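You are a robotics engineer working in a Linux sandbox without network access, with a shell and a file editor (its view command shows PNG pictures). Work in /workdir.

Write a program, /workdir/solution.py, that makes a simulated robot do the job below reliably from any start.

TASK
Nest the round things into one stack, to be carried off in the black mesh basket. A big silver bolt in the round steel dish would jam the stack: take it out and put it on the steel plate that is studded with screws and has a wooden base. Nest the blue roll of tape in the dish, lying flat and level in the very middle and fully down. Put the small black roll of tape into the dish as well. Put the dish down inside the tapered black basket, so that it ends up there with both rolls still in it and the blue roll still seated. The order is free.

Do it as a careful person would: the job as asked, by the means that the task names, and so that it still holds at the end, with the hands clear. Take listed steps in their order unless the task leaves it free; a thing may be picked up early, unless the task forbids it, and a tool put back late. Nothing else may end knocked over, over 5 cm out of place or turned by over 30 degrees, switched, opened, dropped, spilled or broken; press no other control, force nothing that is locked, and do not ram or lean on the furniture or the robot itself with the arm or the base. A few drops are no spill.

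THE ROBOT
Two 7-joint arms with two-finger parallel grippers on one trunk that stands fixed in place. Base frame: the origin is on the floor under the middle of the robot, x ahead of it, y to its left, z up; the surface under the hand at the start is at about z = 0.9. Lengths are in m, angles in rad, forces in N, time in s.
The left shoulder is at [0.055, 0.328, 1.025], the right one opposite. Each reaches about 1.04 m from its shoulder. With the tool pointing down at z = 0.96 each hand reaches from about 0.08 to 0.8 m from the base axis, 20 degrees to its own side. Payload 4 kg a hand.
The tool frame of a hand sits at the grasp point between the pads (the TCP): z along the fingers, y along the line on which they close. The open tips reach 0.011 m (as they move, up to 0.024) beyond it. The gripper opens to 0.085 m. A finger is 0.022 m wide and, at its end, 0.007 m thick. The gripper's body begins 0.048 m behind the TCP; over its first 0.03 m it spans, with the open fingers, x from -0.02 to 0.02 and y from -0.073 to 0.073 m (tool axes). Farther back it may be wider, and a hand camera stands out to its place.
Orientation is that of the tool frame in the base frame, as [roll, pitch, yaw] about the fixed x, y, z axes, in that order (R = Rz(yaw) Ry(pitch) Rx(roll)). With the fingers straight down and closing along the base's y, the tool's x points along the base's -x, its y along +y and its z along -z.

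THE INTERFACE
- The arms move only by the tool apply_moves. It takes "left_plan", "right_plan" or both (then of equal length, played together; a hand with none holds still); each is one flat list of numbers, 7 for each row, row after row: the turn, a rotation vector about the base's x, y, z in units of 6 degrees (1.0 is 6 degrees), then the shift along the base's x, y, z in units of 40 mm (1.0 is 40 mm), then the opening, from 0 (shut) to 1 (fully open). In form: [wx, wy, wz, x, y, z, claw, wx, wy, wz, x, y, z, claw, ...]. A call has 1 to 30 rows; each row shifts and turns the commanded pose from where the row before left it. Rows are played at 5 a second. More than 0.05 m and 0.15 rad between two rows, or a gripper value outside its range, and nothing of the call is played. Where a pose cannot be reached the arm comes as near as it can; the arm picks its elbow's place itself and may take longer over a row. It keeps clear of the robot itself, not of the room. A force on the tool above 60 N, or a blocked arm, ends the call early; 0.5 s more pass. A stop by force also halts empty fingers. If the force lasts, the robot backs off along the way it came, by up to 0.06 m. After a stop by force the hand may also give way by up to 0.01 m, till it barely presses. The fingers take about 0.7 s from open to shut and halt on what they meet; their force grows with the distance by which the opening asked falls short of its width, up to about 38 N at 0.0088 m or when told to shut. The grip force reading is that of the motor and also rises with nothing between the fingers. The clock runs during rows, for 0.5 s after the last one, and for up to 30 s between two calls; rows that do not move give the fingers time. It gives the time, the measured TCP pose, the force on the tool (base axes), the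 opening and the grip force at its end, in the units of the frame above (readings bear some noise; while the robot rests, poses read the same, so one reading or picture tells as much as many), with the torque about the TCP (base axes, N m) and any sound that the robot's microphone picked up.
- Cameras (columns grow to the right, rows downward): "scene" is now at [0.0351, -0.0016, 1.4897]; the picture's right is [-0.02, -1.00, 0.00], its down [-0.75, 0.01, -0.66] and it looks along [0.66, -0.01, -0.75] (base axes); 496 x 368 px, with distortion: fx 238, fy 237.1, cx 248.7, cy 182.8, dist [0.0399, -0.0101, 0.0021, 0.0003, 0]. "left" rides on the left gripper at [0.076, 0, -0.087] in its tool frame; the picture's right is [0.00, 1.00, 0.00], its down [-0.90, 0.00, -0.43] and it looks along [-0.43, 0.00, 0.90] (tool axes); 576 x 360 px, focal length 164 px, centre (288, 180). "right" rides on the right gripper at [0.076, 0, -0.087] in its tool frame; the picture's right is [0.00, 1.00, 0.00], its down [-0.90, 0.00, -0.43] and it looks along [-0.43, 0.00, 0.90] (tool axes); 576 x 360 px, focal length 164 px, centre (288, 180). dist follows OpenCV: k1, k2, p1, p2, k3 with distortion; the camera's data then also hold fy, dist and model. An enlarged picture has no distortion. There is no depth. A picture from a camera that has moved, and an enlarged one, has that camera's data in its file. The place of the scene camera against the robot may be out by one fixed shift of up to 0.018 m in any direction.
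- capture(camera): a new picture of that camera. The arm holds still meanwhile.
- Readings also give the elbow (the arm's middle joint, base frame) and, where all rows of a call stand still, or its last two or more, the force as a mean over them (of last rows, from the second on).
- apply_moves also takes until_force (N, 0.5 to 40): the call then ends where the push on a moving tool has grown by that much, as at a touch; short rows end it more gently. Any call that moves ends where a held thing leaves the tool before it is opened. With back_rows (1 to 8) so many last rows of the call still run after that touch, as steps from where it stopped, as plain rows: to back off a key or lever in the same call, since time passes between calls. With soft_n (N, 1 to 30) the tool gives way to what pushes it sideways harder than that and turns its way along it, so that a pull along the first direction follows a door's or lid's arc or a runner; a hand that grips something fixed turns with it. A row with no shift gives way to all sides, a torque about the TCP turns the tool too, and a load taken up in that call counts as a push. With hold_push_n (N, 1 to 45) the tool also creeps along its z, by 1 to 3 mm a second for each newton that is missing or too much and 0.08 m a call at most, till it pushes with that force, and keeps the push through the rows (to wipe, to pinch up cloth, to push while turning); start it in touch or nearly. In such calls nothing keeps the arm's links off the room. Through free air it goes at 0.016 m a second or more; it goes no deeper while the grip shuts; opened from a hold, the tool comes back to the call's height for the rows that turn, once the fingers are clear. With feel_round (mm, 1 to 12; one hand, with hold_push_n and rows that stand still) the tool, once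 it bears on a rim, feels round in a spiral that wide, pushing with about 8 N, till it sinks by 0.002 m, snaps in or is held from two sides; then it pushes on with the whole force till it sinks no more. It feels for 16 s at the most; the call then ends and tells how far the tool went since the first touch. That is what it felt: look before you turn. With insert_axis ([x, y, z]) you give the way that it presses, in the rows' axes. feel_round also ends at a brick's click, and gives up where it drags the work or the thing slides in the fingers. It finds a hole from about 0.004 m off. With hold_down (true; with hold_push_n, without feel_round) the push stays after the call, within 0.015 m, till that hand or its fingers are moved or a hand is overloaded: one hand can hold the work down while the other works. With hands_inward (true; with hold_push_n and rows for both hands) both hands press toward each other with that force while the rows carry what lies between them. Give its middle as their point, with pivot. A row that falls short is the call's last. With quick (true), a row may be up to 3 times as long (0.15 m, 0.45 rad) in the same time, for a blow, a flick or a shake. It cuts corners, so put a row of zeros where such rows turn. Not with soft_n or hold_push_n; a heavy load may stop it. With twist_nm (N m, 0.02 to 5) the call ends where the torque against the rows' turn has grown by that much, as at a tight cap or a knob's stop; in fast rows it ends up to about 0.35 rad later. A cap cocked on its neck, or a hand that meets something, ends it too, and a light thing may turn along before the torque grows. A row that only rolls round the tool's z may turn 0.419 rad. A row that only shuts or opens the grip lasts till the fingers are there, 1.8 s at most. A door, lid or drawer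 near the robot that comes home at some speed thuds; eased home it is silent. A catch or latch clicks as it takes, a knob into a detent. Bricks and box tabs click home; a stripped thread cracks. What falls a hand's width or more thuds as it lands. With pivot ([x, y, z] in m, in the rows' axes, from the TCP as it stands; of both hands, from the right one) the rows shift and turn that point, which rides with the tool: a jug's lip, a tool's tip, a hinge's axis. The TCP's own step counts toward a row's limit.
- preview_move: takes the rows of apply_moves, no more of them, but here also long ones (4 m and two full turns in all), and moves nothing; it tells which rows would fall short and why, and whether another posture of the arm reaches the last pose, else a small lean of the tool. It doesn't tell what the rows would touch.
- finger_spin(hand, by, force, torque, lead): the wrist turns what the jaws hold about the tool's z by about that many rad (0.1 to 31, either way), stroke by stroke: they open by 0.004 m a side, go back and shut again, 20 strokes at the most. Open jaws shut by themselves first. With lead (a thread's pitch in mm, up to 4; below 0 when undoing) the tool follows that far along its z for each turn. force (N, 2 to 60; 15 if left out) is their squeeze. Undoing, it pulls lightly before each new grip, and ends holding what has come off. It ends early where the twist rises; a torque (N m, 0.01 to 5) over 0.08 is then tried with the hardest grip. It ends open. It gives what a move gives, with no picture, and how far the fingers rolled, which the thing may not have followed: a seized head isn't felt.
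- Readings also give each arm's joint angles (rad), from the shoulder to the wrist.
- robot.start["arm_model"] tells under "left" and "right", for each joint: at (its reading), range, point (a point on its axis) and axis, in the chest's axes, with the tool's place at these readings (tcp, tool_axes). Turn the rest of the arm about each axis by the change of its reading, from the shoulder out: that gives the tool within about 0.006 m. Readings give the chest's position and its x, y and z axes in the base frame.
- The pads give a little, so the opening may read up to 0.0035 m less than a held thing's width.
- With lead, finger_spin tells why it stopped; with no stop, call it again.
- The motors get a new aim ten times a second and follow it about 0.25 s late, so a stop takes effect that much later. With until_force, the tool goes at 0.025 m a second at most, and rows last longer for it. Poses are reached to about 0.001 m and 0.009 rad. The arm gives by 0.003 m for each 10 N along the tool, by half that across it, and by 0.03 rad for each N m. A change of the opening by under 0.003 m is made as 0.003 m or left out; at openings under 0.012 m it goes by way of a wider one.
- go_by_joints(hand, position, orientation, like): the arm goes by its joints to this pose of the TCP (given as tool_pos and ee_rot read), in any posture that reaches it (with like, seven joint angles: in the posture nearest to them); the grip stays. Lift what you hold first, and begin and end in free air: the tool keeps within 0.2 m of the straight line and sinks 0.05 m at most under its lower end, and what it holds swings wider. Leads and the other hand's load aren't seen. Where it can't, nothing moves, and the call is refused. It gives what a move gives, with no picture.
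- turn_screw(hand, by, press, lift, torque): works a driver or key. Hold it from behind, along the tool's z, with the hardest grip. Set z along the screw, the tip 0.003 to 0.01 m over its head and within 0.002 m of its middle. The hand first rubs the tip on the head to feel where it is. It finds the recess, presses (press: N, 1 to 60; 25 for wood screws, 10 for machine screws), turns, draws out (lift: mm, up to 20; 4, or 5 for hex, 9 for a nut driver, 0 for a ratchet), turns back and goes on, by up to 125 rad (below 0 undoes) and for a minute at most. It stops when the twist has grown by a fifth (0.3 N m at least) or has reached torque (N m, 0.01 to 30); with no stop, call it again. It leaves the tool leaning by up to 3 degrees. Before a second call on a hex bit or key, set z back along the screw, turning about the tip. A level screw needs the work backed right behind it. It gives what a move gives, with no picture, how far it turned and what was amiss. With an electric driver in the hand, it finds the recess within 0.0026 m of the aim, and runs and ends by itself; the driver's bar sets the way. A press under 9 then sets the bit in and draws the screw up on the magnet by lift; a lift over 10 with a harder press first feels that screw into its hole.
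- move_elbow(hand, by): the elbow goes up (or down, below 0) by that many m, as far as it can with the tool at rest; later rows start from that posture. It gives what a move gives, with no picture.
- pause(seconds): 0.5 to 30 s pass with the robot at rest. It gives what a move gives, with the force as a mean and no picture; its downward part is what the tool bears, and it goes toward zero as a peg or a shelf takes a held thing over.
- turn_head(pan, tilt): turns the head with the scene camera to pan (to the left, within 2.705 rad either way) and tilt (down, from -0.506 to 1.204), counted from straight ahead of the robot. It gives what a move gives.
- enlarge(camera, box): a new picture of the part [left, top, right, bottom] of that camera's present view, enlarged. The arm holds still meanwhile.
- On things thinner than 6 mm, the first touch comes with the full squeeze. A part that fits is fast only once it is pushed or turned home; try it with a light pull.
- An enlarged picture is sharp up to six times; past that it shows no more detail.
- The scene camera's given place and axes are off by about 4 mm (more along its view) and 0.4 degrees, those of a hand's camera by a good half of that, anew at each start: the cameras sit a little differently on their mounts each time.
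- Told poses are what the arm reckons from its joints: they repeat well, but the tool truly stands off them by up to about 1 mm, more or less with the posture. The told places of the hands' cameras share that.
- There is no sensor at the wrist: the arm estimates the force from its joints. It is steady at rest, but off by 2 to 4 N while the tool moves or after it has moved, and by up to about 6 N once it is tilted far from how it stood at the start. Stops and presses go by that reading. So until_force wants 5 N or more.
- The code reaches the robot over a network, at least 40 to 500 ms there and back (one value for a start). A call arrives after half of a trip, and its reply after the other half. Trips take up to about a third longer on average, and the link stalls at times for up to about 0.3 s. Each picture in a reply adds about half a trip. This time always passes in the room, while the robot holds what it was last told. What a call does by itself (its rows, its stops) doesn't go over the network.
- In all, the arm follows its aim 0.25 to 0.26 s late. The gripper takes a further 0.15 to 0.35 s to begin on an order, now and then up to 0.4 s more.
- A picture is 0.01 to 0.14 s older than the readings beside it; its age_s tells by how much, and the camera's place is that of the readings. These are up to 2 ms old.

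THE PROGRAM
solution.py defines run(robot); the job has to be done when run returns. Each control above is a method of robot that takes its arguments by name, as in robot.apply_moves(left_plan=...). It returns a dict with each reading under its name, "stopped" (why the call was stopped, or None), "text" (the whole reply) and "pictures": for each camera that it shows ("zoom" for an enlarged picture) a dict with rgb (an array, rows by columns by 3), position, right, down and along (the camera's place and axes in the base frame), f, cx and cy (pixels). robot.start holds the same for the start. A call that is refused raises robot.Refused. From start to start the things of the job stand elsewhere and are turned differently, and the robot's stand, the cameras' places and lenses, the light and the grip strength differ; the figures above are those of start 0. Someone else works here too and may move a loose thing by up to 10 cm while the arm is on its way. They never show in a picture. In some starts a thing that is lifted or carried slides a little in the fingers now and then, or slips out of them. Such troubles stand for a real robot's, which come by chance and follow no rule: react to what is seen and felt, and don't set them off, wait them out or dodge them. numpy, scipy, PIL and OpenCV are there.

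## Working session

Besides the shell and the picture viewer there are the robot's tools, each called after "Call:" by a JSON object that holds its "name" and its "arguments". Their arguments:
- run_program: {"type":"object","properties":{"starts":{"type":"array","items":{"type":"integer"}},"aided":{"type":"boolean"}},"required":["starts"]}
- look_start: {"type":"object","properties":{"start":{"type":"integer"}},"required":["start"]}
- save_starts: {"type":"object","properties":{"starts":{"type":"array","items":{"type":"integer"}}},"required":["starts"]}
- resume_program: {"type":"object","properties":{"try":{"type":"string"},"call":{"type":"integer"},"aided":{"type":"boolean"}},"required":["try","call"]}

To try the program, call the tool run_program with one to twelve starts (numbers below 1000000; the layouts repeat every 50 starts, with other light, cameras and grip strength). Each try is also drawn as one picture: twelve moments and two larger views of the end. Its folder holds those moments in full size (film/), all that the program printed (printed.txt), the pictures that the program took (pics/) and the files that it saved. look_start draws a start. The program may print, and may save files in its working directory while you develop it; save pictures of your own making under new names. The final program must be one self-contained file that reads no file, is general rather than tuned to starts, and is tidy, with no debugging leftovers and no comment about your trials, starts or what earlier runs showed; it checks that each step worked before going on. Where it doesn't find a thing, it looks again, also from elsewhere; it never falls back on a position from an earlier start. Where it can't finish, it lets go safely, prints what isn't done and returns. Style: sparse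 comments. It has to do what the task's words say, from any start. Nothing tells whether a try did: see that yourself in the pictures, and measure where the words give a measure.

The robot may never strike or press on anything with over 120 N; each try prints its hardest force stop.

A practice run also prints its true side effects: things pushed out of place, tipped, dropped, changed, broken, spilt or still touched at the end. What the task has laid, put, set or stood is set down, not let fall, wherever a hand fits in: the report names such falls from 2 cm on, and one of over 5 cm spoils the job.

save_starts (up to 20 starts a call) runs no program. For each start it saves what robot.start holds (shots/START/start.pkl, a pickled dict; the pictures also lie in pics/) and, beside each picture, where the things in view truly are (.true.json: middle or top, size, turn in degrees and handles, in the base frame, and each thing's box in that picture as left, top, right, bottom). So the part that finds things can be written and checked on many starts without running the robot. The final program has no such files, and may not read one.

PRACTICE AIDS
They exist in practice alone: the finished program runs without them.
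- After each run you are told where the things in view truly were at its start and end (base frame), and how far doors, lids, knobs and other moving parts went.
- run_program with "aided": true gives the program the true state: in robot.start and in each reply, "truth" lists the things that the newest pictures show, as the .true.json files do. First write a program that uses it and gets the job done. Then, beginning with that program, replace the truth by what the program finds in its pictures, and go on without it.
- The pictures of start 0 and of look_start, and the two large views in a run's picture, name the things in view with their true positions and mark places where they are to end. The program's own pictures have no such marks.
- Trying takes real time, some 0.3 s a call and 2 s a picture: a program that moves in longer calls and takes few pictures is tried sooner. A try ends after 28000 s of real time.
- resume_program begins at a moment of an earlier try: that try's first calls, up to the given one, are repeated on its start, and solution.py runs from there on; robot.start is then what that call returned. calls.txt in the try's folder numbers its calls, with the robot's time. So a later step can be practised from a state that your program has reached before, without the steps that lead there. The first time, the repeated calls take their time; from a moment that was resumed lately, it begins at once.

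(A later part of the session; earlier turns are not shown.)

```bash
cd /workdir; cat src/e_job.py
```

```text
# ---------------------------------------------------------------- the job

CENTRED, WITHIN_DISH = 0.0012, 0.012
ATTEMPTS = 10


class Job:
    def __init__(self, robot):
        self.link = Link(robot)
        self.left, self.right = self.arms = Arm(self.link, "left"), Arm(self.link, "right")
        self.at, self.facing = {}, {}
        self.bumps, self.blind = [], []
        self.fallen = set()
        self.missed = {name: [] for name in NAMES}
        self.scene, self.scene_shift = None, np.zeros(3)
        self.sidestep = np.zeros(3)

    # Seeing

    def note(self, name, sighting, slack):
        """Takes the thing to lie on what is under it, unless it is seen higher than that by more than slack."""
        height = self.support(name, sighting.foot)
        aloft = sighting.facing is None and sighting.foot[2] > height + slack
        self.at[name] = sighting.foot if aloft else at_height(sighting.foot, height)
        self.facing[name] = sighting.facing

    def support(self, name, place):
        """The height of what lies under the named thing at this place."""
        if name in ("basket", "plate"):
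            return TABLE
        if name != "dish" and self.in_dish(place):
            return self.at["dish"][2] + DISH_FLOOR
        if self.in_basket(place):
            return BASKET_FLOOR
        return PLATE_TOP if self.on_plate(place) else LEDGE_TOP if self.on_plate(place, -LEDGE_WIDTH) else TABLE

    def in_basket(self, place):
        return apart(place, self.at["basket"]) < BASKET_FOOT

    def in_dish(self, place):
        return "dish" in self.at and apart(place, self.at["dish"]) < SHAPES["dish"].bore - 0.003

    def bolt_in_dish(self):
        return "bolt" not in self.at or self.in_dish(self.at["bolt"])

    def on_plate(self, place, margin=0.0):
        return "plate" in self.at and beyond(place, self.at["plate"], self.facing["plate"], PLATE).max() < -margin

    def spot(self, arm, name, guess, span):
        """Looks for a thing with a hand's camera, enlarged on the span round the guess."""
        if name != "bolt":
            return find(name, arm.look(outline(name, guess, span)), guess, span + 0.03)
        # The thread shows only in strong enlargements, so the likeliest place gets a closer look.
        for span, least in ((span, LOOKS[name].faint), (0.008, LOOKS[name].least)):
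            picture = arm.look(outline(name, guess, span))
            sighting = find_bolt(picture, guess, span + 0.03)
            if sighting.quality < least:
                return None
            guess = sunk(picture, sighting.foot, self.support(name, sighting.foot))
        return sighting._replace(foot=guess)

    def spot_near(self, arm, name, guess):
        if name != "bolt":
            return self.spot(arm, name, guess, 0.13)
        for place in guess + grid([0, 0.09, -0.09], [0, 0.09, -0.09], [0]):
            sighting = self.spot(arm, name, at_height(place, self.support(name, place)), 0.04)
            if sighting:
                return sighting
        return None

    def see(self, arm, name, span=0.03):
        """Looks at a thing where it should be, then farther round; gives how far its place was off."""
        guess = self.at[name]
        sighting = self.spot(arm, name, guess, span)
        if sighting is None and name != "bolt":
            sighting = self.spot_near(arm, name, guess)
        if sighting is None:
            self.missed[name].append(guess)
            raise Trouble(f"the {NAMES[name]} is not in the {arm.side} hand's view")
        self.note(name, sighting, 0.007)
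        return self.at[name] - guess

    def survey(self, name, views=SCENE_VIEWS):
        """Looks for a thing with the head's camera while the arms stand aside."""
        for arm in self.arms:
            self.park(arm)
        for pan, areas in views:
            if abs(np.subtract(self.link.readings["head pan, tilt"], [pan, HEAD_TILT])).max() > 0.02:
                self.link.call("turn_head", pan=pan, tilt=HEAD_TILT)
                self.scene = None
            if name == "basket" or self.scene is None:
                self.scene = shifted(self.link.enlarge("scene"), self.scene_shift)
            sightings = []
            for x, y, span in areas[name == "plate"]:
                middle, picture = np.array([x, y, TABLE]), self.scene
                if name != "basket":
                    pixels = project(self.scene, circle(middle, span * 1.25, 16))
                    picture = shifted(self.link.enlarge("scene", pixels), self.scene_shift)
                sightings.append(find(name, picture, middle, span))
            sightings = [s for s in sightings if s and all(apart(s.foot, place) > 0.03 for place in self.missed[name])]
            if sightings:
                return max(sightings, key=lambda s: s.quality)
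        return None

    def scout(self, name, places):
        """Looks for a thing with a hand's camera from above these places."""
        for place in places:
            arm = self.left if place[1] > self.at["basket"][1] + 0.15 else self.right
            if self.in_basket(place):
                self.look_into_basket()
            elif not self.hover(arm, place):
                continue
            sighting = self.spot_near(arm, name, at_height(place, self.support(name, place)))
            if sighting:
                return sighting
        return None

    def hover(self, arm, place):
        """Brings a hand's camera over the place, if there is a way."""
        self.make_way(arm)
        self.back_out(arm)
        azimuth = bearing(place - arm.chain.shoulder)
        height = BASKET_TOP + 0.06 if apart(place, self.at["basket"]) < 0.27 else TABLE + 0.19
        position = at_height(place - heading(azimuth) * 0.07 + self.sidestep, height)
        endings = [[within_reach(arm.chain, position, tool_axes(azimuth, tilt))] for tilt in (0.0, 0.3, 0.6)]
        found = best_route(arm.chain, arm.joints, endings, [0.0, 0.3, 0.6], self.at["basket"], arm.balls, 0.006, 30)
        if found:
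            arm.go(found[1])
        return found is not None

    def locate(self, name):
        """Finds a thing anew, from wherever it can be seen."""
        self.locate_basket()
        last = [self.at[name]] if name in self.at else []
        if name == "bolt":
            sighting = self.scout(name, last + list(np.linspace(self.at["dish"], self.at["plate"], 3)))
        else:
            inside = last and self.in_basket(last[0]) and self.scout(name, last)
            sighting = inside or self.survey(name, SCENE_VIEWS[:1])
            sighting = sighting or self.scout(name, last + [self.at["basket"], self.at["basket"] + [0.18, 0, 0]])
            sighting = sighting or self.survey(name, SCENE_VIEWS[1:])
        sighting = sighting or self.scout(name, [place for place in SCOUTING if not self.in_basket(place)])
        if sighting is None:
            self.missed[name].clear()
            self.sidestep = heading(bearing(self.sidestep) + 2.4) * 0.06
            raise Trouble(f"the {NAMES[name]} is nowhere to be seen")
        self.note(name, sighting, 0.012)

    def locate_closely(self, name):
        self.locate(name)
        if self.in_basket(self.at[name]):
            self.look_into_basket()
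            for thing in dict.fromkeys(["dish", name]):
                self.see(self.right, thing)

    def locate_basket(self):
        """Keeps the basket's place as the hand's camera gave it, unless it has clearly changed."""
        sighting = self.survey("basket")
        if sighting is None:
            self.missed["basket"].clear()
            raise Trouble("the basket is nowhere to be seen")
        foot = sunk(self.scene, sighting.foot, TABLE)
        if apart(foot, self.at.setdefault("basket", foot)) > 0.012:
            self.shift_basket(foot - self.at["basket"])
        return foot

    def shift_basket(self, shift):
        for name in [name for name, place in self.at.items() if self.in_basket(place)]:
            self.at[name] = self.at[name] + shift

    def look_into_basket(self):
        def inside():
            chain, basket = self.right.chain, self.at["basket"]
            return within_reach(chain, basket + UP * 0.1, tool_axes(bearing(basket - chain.shoulder)))

        self.over_basket(inside)

    def over_basket(self, goal):
        """Brings the right hand over the basket as it stands now; gives the way down to the pose goal()."""
        arm = self.right
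        self.make_way(arm)
        for _ in range(4):
            descent = basket_descent(arm.chain, self.at["basket"], arm.balls, *goal())
            self.travel(arm, descent, 1)
            before = self.at["basket"]
            shift = self.see(arm, "basket")
            if np.linalg.norm(shift) > 0.005:
                self.at["basket"] = before
                self.shift_basket(shift)
            if np.linalg.norm(shift) < 0.03:
                return basket_descent(arm.chain, self.at["basket"], arm.balls, *goal())
        raise Trouble("the basket does not stay put")

    # Getting about

    def blocks(self, *but):
        blocks = [Block(self.at[name], heading(0), np.zeros(2), shape.radius, self.at[name][2] + shape.height)
                  for name, shape in SHAPES.items() if name in self.at and name not in but]
        if "plate" not in but:
            # A little undersize, as the finger tips may go right up to the plate and onto it.
            blocks += [Block(self.at["plate"], self.facing["plate"], size - 0.008, 0.0, top - 0.008)
                       for size, top in ((PLATE, PLATE_TOP), (PLATE + 2 * LEDGE_WIDTH, LEDGE_TOP))]
        return blocks

    def travel(self, arm, ending, count):
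        """Goes round the basket to the first poses of the ending."""
        arm.way_out = []
        if near_pose(arm.pose, ending[0], 0.03, 0.2):
            return arm.go(ending[:count], 0.02)
        for tries, need in ((8, 0.006), (60, 0.006), (300, 0.003), (100, -0.01)):
            found = best_route(arm.chain, arm.joints, [ending], [0], self.at["basket"], arm.balls, need, tries)
            if found and (found[2] > 0.02 or tries > 8):
                return arm.go(found[1][:3 + count])
        raise Trouble(f"there is no way for the {arm.side} arm")

    def back_out(self, arm):
        position, axes = arm.pose
        if apart(position, self.at["basket"]) < BASKET_MOUTH:
            arm.way_out = basket_descent(arm.chain, self.at["basket"], arm.balls, position, axes)[-2::-1]
        elif position[2] < TABLE + 0.09:
            arm.way_out.insert(0, within_reach(arm.chain, position + UP * 0.04 - axes[:, 2] * 0.03, axes))
        poses, arm.way_out = arm.way_out, []
        if poses:
            arm.go(poses, 0.018)

    def park(self, arm):
        home = home_joints(arm.chain)
        if abs(arm.joints - home).max() > 0.5:
            self.back_out(arm)
            self.travel(arm, [home_pose(arm.chain)], 1)
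        if abs(arm.joints - home).max() > 0.5:
            arm.take_posture(home)

    def make_way(self, arm):
        self.park(self.right if arm is self.left else self.left)

    def plan(self, arm, grasps, name):
        """A grasp for the named thing, or a set-down on it."""
        but = {name, "dish"} if name == "bolt" and self.bolt_in_dish() else {name}
        grasps = [shunning(grasp, self.bumps, self.blind) for grasp in grasps]
        return plan_grasp(arm.chain, arm.joints, grasps, self.at["basket"], self.blocks(*but), arm.load)

    def stand_off(self, arm, plan):
        if plan is None:
            raise Trouble(f"the {arm.side} arm can't get there")
        self.make_way(arm)
        arm.way_out = []
        arm.go(plan.route[:4])
        arm.way_out = [plan.route[2]]

    def lift(self, arm, grasp):
        arm.go(approach(arm.chain, grasp, self.at["basket"])[1::-1], 0.012)

    # Taking and setting down

    def take(self, arm, name, grasps):
        """Picks up a thing with one of grasps(), looking twice on the way in."""
        for _ in range(5):
            facing = self.facing[name]
            plan = self.plan(arm, grasps(), name)
            if plan:
                arm.jaws(plan.grasp.opening)
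            self.stand_off(arm, plan)
            shift = self.see_on_the_way(arm, name, 0.03, plan.grasp)
            if np.linalg.norm(shift) > 0.012 or (facing is not None and abs(facing @ self.facing[name]) < 0.985):
                continue
            over, axes = plan.route[4]
            arm.settle((over + shift, axes))
            more = self.see_on_the_way(arm, name, 0.012, plan.grasp)
            if np.linalg.norm(more) > 0.012:
                arm.go([plan.route[3]], 0.015)
                continue
            grasp = plan.grasp._replace(position=plan.grasp.position + shift + more)
            if np.linalg.norm(more) > 0.002:
                arm.settle((over + shift + more, axes))
            self.pinch(arm, name, grasp)
            self.lift(arm, grasp)
            return self.check_hold(arm)
        raise Trouble(f"the {NAMES[name]} does not stay put")

    def see_on_the_way(self, arm, name, span, grasp):
        try:
            return self.see(arm, name, span)
        except Trouble:
            self.blind.append(grasp)
            raise

    def pinch(self, arm, name, grasp):
        # A bolt may lean on the very thing that stops the fingers.
        if arm.feel([grasp[:2]]) < (0.022 if grasp.width == BOLT_WIDTH else 0.004):
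            arm.jaws(0.0)
            foot = self.at[name]
            if name == "bolt":
                foot = at_height(foot, arm.tip_height - 0.0022)
                grasp = grasp._replace(position=arm.pose[0])
            arm.hold = Hold(name, grasp, foot)
            if arm.grips():
                return
            arm.release(grasp.opening)
        self.bumps.append(finger_tips(grasp))
        raise Trouble(f"the fingers did not get hold of the {NAMES[name]}")

    def check_hold(self, arm):
        if not arm.grips():
            raise Trouble(f"the {NAMES[arm.hold.name]} is not in the fingers")

    def put_down(self, arm, opening):
        self.fallen.discard(arm.hold.name)
        arm.release(opening)

    def set_down(self, arm, plan, opening):
        """From the plan's stand-off on. A bolt that hangs head down is pushed flat, if need be sideways."""
        name, (position, axes) = arm.hold.name, plan.grasp[:2]
        self.check_hold(arm)
        for aside in (0, 0.035, -0.035) if name == "bolt" else (0,):
            goal = position + at_height(axes[:, 0] * aside, -0.002)
            if arm.feel([plan.route[4]] * (aside == 0) + [(goal, axes)], 25) < 0.02:
                break
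        else:
            raise Trouble(f"something is under the {NAMES[name]}")
        self.at[name] = arm.hold.foot_at(goal + UP * 0.002, axes)
        self.put_down(arm, opening)
        self.lift(arm, plan.grasp._replace(position=goal))

    def set_aside(self, arm, reach=0.7):
        """Sets the held thing down on bare table, within reach of the right shoulder."""
        hold = arm.hold
< truncated lines 328-350 >
... 1], max(position[2], TABLE + 0.25)), axes)])
                arm.take_posture(home_joints(arm.chain))
            arm.calibrate()
        self.locate_basket()
        self.look_into_basket()
        near = self.at["basket"]
        error = near - self.locate_basket()
        if np.linalg.norm(error) > 0.045:
            raise Trouble("the basket has been moved")
        self.scene_shift += error
        self.at["basket"] = near

    def move_bolt(self):
        arm = self.left
        self.locate("plate")
        if self.bolt_in_dish():
            self.locate("dish")
        if "bolt" in self.at:
            self.locate("bolt")
        else:
            self.at["bolt"], self.facing["bolt"] = self.at["dish"] + UP * DISH_FLOOR, heading(np.pi / 2)
        if self.on_plate(self.at["bolt"], 0.01) and "bolt" not in self.fallen:
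            return
        if self.on_plate(self.at["bolt"], -0.05):
            self.see(arm, "plate")
        self.take(arm, "bolt", lambda: bolt_grasps(self.at["bolt"], self.facing["bolt"], partial(self.support, "bolt")))
        for _ in range(4):
            angle = bearing(self.facing["plate"]) - bearing(self.facing["bolt"])
            options = [arm.hold.standing(at_height(self.at["plate"], PLATE_TOP), angle + flip) for flip in (0, np.pi)]
            plan, lane = self.plan(arm, options, "plate"), self.facing["plate"]
            self.stand_off(arm, plan)
            if np.linalg.norm(self.see(arm, "plate")) < 0.004 and abs(lane @ self.facing["plate"]) > 0.997:
                break
        else:
            raise Trouble("the plate does not stay put")
        self.set_down(arm, plan, arm.hold.grasp.width + 0.011)
        self.see(arm, "bolt", 0.015)
        if not self.on_plate(self.at["bolt"]):
            raise Trouble("the bolt is not on the plate")

    def move_dish(self):
        arm = self.right
        self.locate_closely("dish")
        if self.in_basket(self.at["dish"]):
            return
        if not self.plan(arm, dish_grasps(self.at["dish"]), "dish"):
            self.fetch("dish", 0.74)
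        self.take(arm, "dish", lambda: dish_grasps(self.at["dish"]))
        hold = arm.hold
        side = np.sign((hold.foot - hold.grasp.position) @ hold.grasp.axes[:, 1])
        azimuth = bearing(self.at["basket"] - arm.chain.shoulder) + side * np.radians(60)
        out = heading(azimuth)

        def resting():
            middle = self.at["basket"] - heading(azimuth - side * np.radians(15)) * 0.021
            position = at_height(middle + out * 0.0725, BASKET_FLOOR + hold.grasp.position[2] - hold.foot[2])
            leaning = tool_axes(azimuth, np.radians(12), side * np.pi / 2)
            return position, within_reach(arm.chain, position + UP * 0.03, leaning)[1]

        # The dish goes in aslant; it meets the floor with one edge and levels out as the hand sinks.
        descent = self.over_basket(lambda: (resting()[0] - out * 0.017 + UP * 0.055, resting()[1]))
        position, axes = resting()
        arm.go(descent, 0.015)
        self.check_hold(arm)
        if arm.feel([(position - out * 0.004 + UP * 0.022, axes), (position - UP * 0.008, axes)], 30) > 0.035:
            raise Trouble("the dish did not come down in the basket")
        self.at["dish"] = at_height(position - out * 0.065, BASKET_FLOOR)
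        arm.release(0.026)
        arm.go([(position + UP * 0.04 - out * 0.012, axes)] + descent[-2::-1], 0.015)
        self.look_into_basket()
        self.see(arm, "dish")
        if not self.in_basket(self.at["dish"]):
            raise Trouble("the dish is not in the basket")

    def nest_grasps(self, name, foot):
        """Pinches, tilts and grasps for a roll that lies level at this place in the basket, best first."""
        rated = []
        for pinch in NESTING[name]:
            for tilt in NESTING_TILTS:
                grasps = [g._replace(opening=g.width + 0.008) for g in roll_grasps(name, foot, [pinch], [tilt])]
                for price, grasp in rank_grasps(self.right.chain, grasps, self.at["basket"], [], -0.002)[:1]:
                    off_middle = (foot - self.at["dish"]) @ grasp.axes[:, 1]
                    rated.append((price + 60 * off_middle * np.sign(pinch.offset), pinch, tilt, grasp))
        if not rated:
            raise Trouble(f"there is no room for the hand at the {NAMES[name]}'s place in the basket")
        return [item[1:] for item in sorted(rated, key=lambda item: item[0])]

    def bring_roll(self, name):
        """Ends with the roll in the right hand, just above its place in the dish."""
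        arm = self.right
        ways = self.nest_grasps(name, self.at["dish"] + UP * DISH_FLOOR)
        pinch, tilt, aim = ways[0]

        def grasps():
            return roll_grasps(name, self.at[name], [pinch], [tilt])

        plan = self.plan(arm, grasps(), name)
        if plan is None or plan.price > -0.9:
            self.fetch(name, 0.655 + WRIST_TO_TCP * np.sin(tilt))
            for pinch, tilt, aim in ways:
                if self.plan(arm, grasps(), name):
                    break
        self.take(arm, name, grasps)
        angle = bearing(aim.axes[:, 1]) - bearing(arm.hold.grasp.axes[:, 1])
        descent = self.over_basket(lambda: arm.hold.standing(self.at["dish"] + UP * (DISH_FLOOR + 0.04), angle)[:2])
        arm.go(descent, 0.015)
        self.check_hold(arm)

    def reach_in(self, pose):
        """Brings the empty right hand to a pose deep in the basket."""
        arm = self.right
        if near_pose(arm.pose, pose, 0.08, 0.5):
            arm.go([pose], 0.012)
        else:
            self.back_out(arm)
            arm.go(self.over_basket(lambda: pose), 0.015)

    def best_in_basket(self, grasps):
        rated = rank_grasps(self.right.chain, list(grasps), self.at["basket"], [], -0.002)
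        if not rated:
            raise Trouble("there is no room for the hand in the basket")
        return rated[0][1]

    def nudge_blue(self, extra):
        """Pushes the blue roll toward the dish's middle from inside its hole; gives how far it ends short."""
        arm, foot = self.right, self.at["blue"]
        goal = at_height(self.at["dish"], foot[2])
        end, way = self.best_in_basket(nudges(foot, goal, arm.pose[1])), unit(goal - foot)
        arm.jaws(end.opening)
        self.reach_in((end.position - way * 0.012 + UP * 0.035, end.axes))
        shift = self.see(arm, "blue", 0.012)
        start = end.position + shift - way * (apart(foot, goal) + 0.004)
        arm.settle((start + UP * 0.02, end.axes))
        if arm.feel([(start, end.axes)], 8) > 0.004:
            raise Trouble("the fingers missed the blue roll's hole")
        arm.go([(end.position + shift + way * extra, end.axes)], 0.002)
        arm.go([(start, end.axes), (start - way * 0.008 + UP * 0.04, end.axes)], 0.008)
        self.see(arm, "blue", 0.012)
        self.see(arm, "dish", 0.012)
        return (self.at["dish"] - self.at["blue"])[:2] @ way[:2]

    def retake(self, name):
        """Takes hold of a roll that lies amiss in the basket and lifts it a little."""
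        arm = self.right
        pinch, _, grasp = self.nest_grasps(name, self.at[name])[0]
        above = (grasp.position + UP * 0.045, grasp.axes)
        arm.jaws(pinch.opening if name == "black" else grasp.opening)
        self.reach_in(above)
        shift = self.see(arm, name, 0.015)
        arm.settle((above[0] + shift, grasp.axes))
        self.pinch(arm, name, grasp._replace(position=grasp.position + shift))
        arm.go([(grasp.position + shift + UP * 0.007, grasp.axes)], 0.008)

    def reset_black(self):
        """Lifts the black roll by spreading the fingers in its hole, as none fits round it, and sets it down."""
        arm = self.right
        grasp = self.best_in_basket(roll_grasps("black", self.at["black"], [IN_THE_HOLE], NESTING_TILTS))
        arm.jaws(0.0)
        self.reach_in((grasp.position + UP * 0.045, grasp.axes))
        position = grasp.position + self.see(arm, "black", 0.015)
        arm.settle((position + UP * 0.025, grasp.axes))
        if arm.feel([(position, grasp.axes)], 8) > 0.004:
            raise Trouble("the fingers missed the black roll's hole")
        arm.jaws(0.02)
        position = position + at_height(self.at["blue"] - self.at["black"], 0)
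        arm.go([(arm.pose[0] + UP * 0.012, grasp.axes), (position + UP * 0.012, grasp.axes)], 0.005)
        arm.feel([(position, grasp.axes)], 8)
        arm.jaws(0.0)
        self.fallen.discard("black")
        arm.go([(position + UP * 0.045, grasp.axes)], 0.008)
        self.see(arm, "black", 0.015)

    def fetch(self, name, reach):
        """Brings a round thing from afar to where the right hand can take it from above."""
        def grasps():
            if name == "dish":
                return dish_grasps(self.at[name])
            return roll_grasps(name, self.at[name], FETCHING[name], np.radians(np.arange(9, 67, 3)))

        plans = [(self.plan(arm, grasps(), name), arm) for arm in self.arms]
        plans = [(plan.price, arm) for plan, arm in plans if plan]
        if not plans:
            raise Trouble(f"the {NAMES[name]} is out of reach")
        arm = min(plans, key=lambda item: item[0])[1]
        self.take(arm, name, grasps)
        self.set_aside(arm, reach)

    def bring_over(self, target):
        """Centres the held roll over the target, going by where the camera sees it in the hand."""
        arm = self.right
        position, axes = arm.pose
        sighting = self.spot(arm, arm.hold.name, arm.hold.foot_at(position, axes), 0.015)
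        if sighting is None:
            raise Trouble(f"the {NAMES[arm.hold.name]} can't be made out in the hand")
        arm.hold = arm.hold._replace(grasp=arm.hold.grasp._replace(position=position, axes=axes), foot=sighting.foot)
        if apart(target, sighting.foot) > 0.0006:
            arm.settle((position + at_height(target - sighting.foot, 0), axes))

    def lower_roll(self, by):
        arm = self.right
        position, axes = arm.pose
        if arm.feel([(position - UP * by, axes)], 9) > 0.012:
            raise Trouble(f"the {NAMES[arm.hold.name]} did not go down into the dish")

    def leave_roll(self, play):
        arm, name = self.right, self.right.hold.name
        self.put_down(arm, arm.gap + play)
        position, axes = arm.pose
        self.at[name] = self.at["dish"] + UP * DISH_FLOOR
        arm.go([(position + UP * 0.045, axes)], 0.008)
        self.see(arm, name, 0.015)
        self.see(arm, "dish", 0.012)

    def seated(self, name, within=WITHIN_DISH):
        if name not in self.at:
            return False
        floor = self.at["dish"] + UP * DISH_FLOOR
        return apart(self.at[name], floor) < within and self.at[name][2] < floor[2] + 0.005

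    def nest_blue(self):
        arm = self.right
        self.locate_closely("blue")
        if not self.seated("blue") or "blue" in self.fallen:
            if self.in_basket(self.at["blue"]):
                self.retake("blue")
            else:
                self.bring_roll("blue")
                self.bring_over(self.at["dish"])
                self.lower_roll(arm.hold.foot[2] - self.at["dish"][2] - DISH_FLOOR - 0.008)
            self.see(arm, "dish", 0.012)
            self.bring_over(self.at["dish"])
            self.lower_roll(arm.hold.foot[2] - self.at["dish"][2] - DISH_FLOOR + 0.002)
            # There is next to no room between the outer finger and the dish's wall.
            self.leave_roll(0.0035)
        extra = 0.0
        for _ in range(4):
            if self.seated("blue", CENTRED) or not self.seated("blue"):
                break
            extra += 0.6 * np.clip(self.nudge_blue(extra), -0.003, 0.003)
        if not self.seated("blue", 2 * CENTRED):
            raise Trouble("the blue roll is not in the middle of the dish")

    def nest_black(self):
        self.locate_closely("black")
        if not self.seated("black"):
            if self.in_basket(self.at["black"]):
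                self.retake("black")
            else:
                self.bring_roll("black")
            self.see(self.right, "blue", 0.012)
            self.bring_over(self.at["blue"])
            # The fingers don't fit into the blue roll's hole, so they stop just above it.
            self.lower_roll(self.right.tip_height - self.at["dish"][2] - DISH_FLOOR - SHAPES["blue"].height - 0.0015)
            self.leave_roll(0.009)
        self.see(self.right, "blue", 0.012)
        if self.seated("black") and "black" in self.fallen:
            self.reset_black()
        if not self.seated("black"):
            raise Trouble("the black roll does not lie on the dish's floor")

    # The whole

    def empty_hand(self, arm):
        if arm.hold:
            self.link.call("pause", seconds=1)
            if arm.gap > EMPTY:
                return self.set_aside(arm)
            self.at[arm.hold.name] = at_height(arm.hold.foot_at(*arm.pose), TABLE)
            self.fallen.add(arm.hold.name)
            arm.release(arm.hold.grasp.width + 0.012)

    def let_go(self, arm):
        """Lowers what is still held until it bears on something."""
        if arm.hold:
            position, axes = arm.pose
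            arm.feel([(at_height(position, min(position[2], TABLE + 0.02)), axes)], 9)
            arm.release(min(arm.gap + 0.02, FULL_OPEN))

    def insist(self, step):
        for _ in range(ATTEMPTS):
            try:
                for arm in self.arms:
                    self.empty_hand(arm)
                step()
                return True
            except Trouble as trouble:
                print(f"Setback: {trouble}")
        return False

    def work(self):
        if not self.insist(self.get_ready):
            return
        self.insist(self.move_bolt)
        if self.bolt_in_dish() or not self.insist(self.move_dish):
            return
        self.insist(self.nest_blue)
        if self.seated("blue") and self.insist(self.nest_black):
            self.insist(self.move_bolt)

    def stand_back(self):
        for action, arm in product((self.empty_hand, self.let_go, self.park), self.arms):
            try:
                if "basket" in self.at:
                    action(arm)
            except Trouble as trouble:
                print(f"Setback: {trouble}")

    def lacks(self):
        goals = {"the bolt is not on the steel plate": "bolt" in self.at and self.on_plate(self.at["bolt"]),
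                 "the dish is not in the basket": "dish" in self.at and self.in_basket(self.at["dish"]),
                 "the blue roll is not seated in the middle of the dish": self.seated("blue", 2 * CENTRED),
                 "the black roll is not in the dish": self.seated("black")}
        return [words for words, met in goals.items() if not met]

    def do(self):
        try:
            self.work()
        finally:
            self.stand_back()
            print("\n".join(f"Not done: {words}" for words in self.lacks()) or "Done.")


def run(robot):
    Job(robot).do()
```

```bash
cd /workdir; sed -n 322,356p src/e_job.py; cat src/d_arm.py
```

```text
        self.put_down(arm, opening)
        self.lift(arm, plan.grasp._replace(position=goal))

    def set_aside(self, arm, reach=0.7):
        """Sets the held thing down on bare table, within reach of the right shoulder."""
        hold = arm.hold
        self.back_out(arm)
        spots, room = free_spots(self.scene, hold.name, hold.foot)
        too_far = np.maximum(np.linalg.norm((spots - self.right.chain.shoulder)[:, :2], axis=1) - reach, 0)
        crowded = np.maximum(0.035 - room, 0) + np.maximum(0.24 - np.linalg.norm(spots - self.at["basket"], axis=1), 0)
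        prices = np.linalg.norm(spots - hold.foot, axis=1) + 20 * (crowded + too_far)
        prices[(room < 0.01) | (arm is self.left) & (spots[:, 1] < self.at["basket"][1])] = np.inf
        options = []
        for _ in range(5):
            best = prices.argmin()
            if np.isfinite(prices[best]):
                options += [hold.standing(spots[best], a, 3 * prices[best]) for a in np.radians(np.arange(0, 360, 10))]
            prices[np.linalg.norm(spots - spots[best], axis=1) < 0.06] = np.inf
        plan = self.plan(arm, options, hold.name)
        self.stand_off(arm, plan)
        self.set_down(arm, plan, hold.grasp.opening)

    # The steps

    def get_ready(self):
        for arm in self.arms:
            if abs(arm.joints - home_joints(arm.chain)).max() > 0.5 and "basket" not in self.at:
                position, axes = arm.pose
                arm.go([(at_height(home_pose(arm.chain)[0] * [0.85, 0.8, 1], max(position[2], TABLE + 0.25)), axes)])
                arm.take_posture(home_joints(arm.chain))
            arm.calibrate()
        self.locate_basket()
        self.look_into_basket()
        near = self.at["basket"]
        error = near - self.locate_basket()
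# ---------------------------------------------------------------- moving

class Link:
    """The robot and its newest readings."""

    def __init__(self, robot):
        self.robot = robot
        self.readings = robot.start

    def call(self, control, **arguments):
        try:
            reply = getattr(self.robot, control)(**arguments)
        except self.robot.Refused as error:
            raise Trouble(f"{control} was refused: {error}") from None
        if "left_tool_pos" in reply:
            self.readings = reply
        return reply

    def enlarge(self, name, pixels=None):
        """A picture without distortion from the named camera, enlarged on the given pixels."""
        size = np.array(self.robot.start["pictures"][name]["rgb"].shape[1::-1])
        pixels = np.clip([[0, 0], size] if pixels is None else pixels, 0, size)
        half = size / 2 * max(*np.ptp(pixels, axis=0) / size, 1 / 6)
        middle = np.clip((pixels.min(0) + pixels.max(0)) / 2, half, size - half)
        box = np.round(np.r_[middle - half, middle + half]).astype(int).tolist()
        return self.call("enlarge", camera=name, box=box)["pictures"]["zoom"]


class Arm:
    def __init__(self, link, side):
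        self.link, self.side = link, side
        self.chain = Chain(link.robot.start, side)
        self.opening = FULL_OPEN
        self.hold = None
        self.way_out = []
        self.pressed = None
        self.lens = seen_from(link.robot.start["pictures"][side], *self.pose)
        self.lens_error = np.zeros(3)

    def reading(self, name):
        return np.array(self.link.readings[f"{self.side}_{name}"])

    @property
    def pose(self):
        return self.reading("tool_pos"), Rotation.from_euler("xyz", self.reading("ee_rot")).as_matrix()

    @property
    def joints(self):
        return self.reading("joint angles")

    @property
    def gap(self):
        return float(np.clip(self.reading("opening"), 0, FULL_OPEN))

    @property
    def tip_height(self):
        position, axes = self.pose
        return position[2] + axes[2, 2] * tip_reach(self.gap) - abs(axes[2, 0]) * FINGER_WIDTH / 2

    @property
    def load(self):
        if self.hold and self.hold.name in SHAPES:
            return load_balls(self.hold.name, self.hold.foot, *self.hold.grasp[:2])
        return None

    @property
    def balls(self):
        return loaded(self.gap, self.load)

    def grips(self):
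        """Whether the fingers are shut on something about as wide as the thing that they went for."""
        width = self.hold.grasp.width
        return self.reading("finger_force") > 5 and max(EMPTY, 0.8 * width - 0.003) < self.gap < width + 0.011

    def play(self, rows, **options):
        """Gives why the rows were cut short, or None."""
        for i in range(0, len(rows), 30):
            plan = {self.side + "_plan": np.ravel(rows[i:i + 30]).tolist()}
            stopped = self.link.call("apply_moves", **plan, **options)["stopped"]
            if stopped:
                return stopped
        return None

    def row(self, swing=(0, 0, 0), shift=(0, 0, 0)):
        return np.r_[np.divide(swing, np.radians(6)), np.divide(shift, 0.04), self.opening / FULL_OPEN]

    def rows_through(self, poses, pace):
        (position, axes), rows = self.pose, []
        if self.pressed:
            # Rows count from the commanded pose, which a press has left beyond the real one.
            rows.append(self.row(turn_between(self.pressed[1], axes), position - self.pressed[0]))
            self.pressed = None
        steps = []
        for goal, goal_axes in poses:
            swing, shift = turn_between(axes, goal_axes), goal - position
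            count = int(max(np.linalg.norm(shift) / pace, np.linalg.norm(swing) / min(5 * pace, 0.14))) + 1
            steps += [np.array([swing, shift]) / count] * count
            position, axes = goal, goal_axes
        steps[:1] = [0.35 * steps[0], 0.65 * steps[0]]
        steps[-1:] = [0.65 * steps[-1], 0.35 * steps[-1]]
        return rows + [self.row(*step) for step in steps]

    def go(self, poses, pace=0.032, within=0.005):
        """Moves through free air and trims off what is left at the end."""
        for _ in range(2):
            stopped = self.play(self.rows_through(poses, pace) + [self.row()] * 2)
            if stopped:
                raise Trouble(f"the {self.side} arm was stopped: {stopped}")
            poses, pace = poses[-1:], 0.012
            left = np.linalg.norm(self.pose[0] - poses[0][0])
            if left < within:
                break
        if left > 0.006:
            raise Trouble(f"the {self.side} arm fell short of its aim")

    def settle(self, pose):
        self.go([pose], 0.012, 0.0007)

    def feel(self, poses, force=12):
        """Moves slowly until a push is felt; gives how far above the last pose the hand ends."""
        stopped = self.play(self.rows_through(poses, 0.005) + [self.row()], until_force=force)
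        if stopped and "as was asked" not in stopped:
            raise Trouble(f"the {self.side} arm was stopped: {stopped}")
        self.pressed = None if stopped else poses[-1]
        return self.pose[0][2] - poses[-1][0][2]

    def jaws(self, opening, steps=1):
        if opening != self.opening:
            start, rows = self.gap, []
            for part in np.linspace(start, opening, steps + 1)[1:]:
                self.opening = part
                rows.append(self.row())
            self.play(rows + [self.row()] * 2)

    def release(self, opening):
        self.jaws(opening, 2)
        self.hold = None

    def take_posture(self, joints):
        position, axes = (v[0] for v in self.chain.forward(joints[None])[:2])
        self.link.call("go_by_joints", hand=self.side, position=position.tolist(), like=joints.tolist(),
                       orientation=Rotation.from_matrix(axes).as_euler("xyz").tolist())

    def calibrate(self):
        """Learns from the open fingers how the camera sits on its mount."""
        self.jaws(FULL_OPEN)
        picture = self.link.enlarge(self.side, project(self.lens, grid([-0.02, 0.02], [-0.055, 0.055], [-0.03, 0.02])))
        sighting = find("fingers", seen_from(picture, *self.pose), np.zeros(3), 0.012)
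        if sighting:
            self.lens_error = sighting.foot

    def look(self, points):
        position, axes = self.pose
        picture = self.link.enlarge(self.side, project(self.lens, (points - position) @ axes + self.lens_error))
        return shifted(picture, -axes @ self.lens_error)
```

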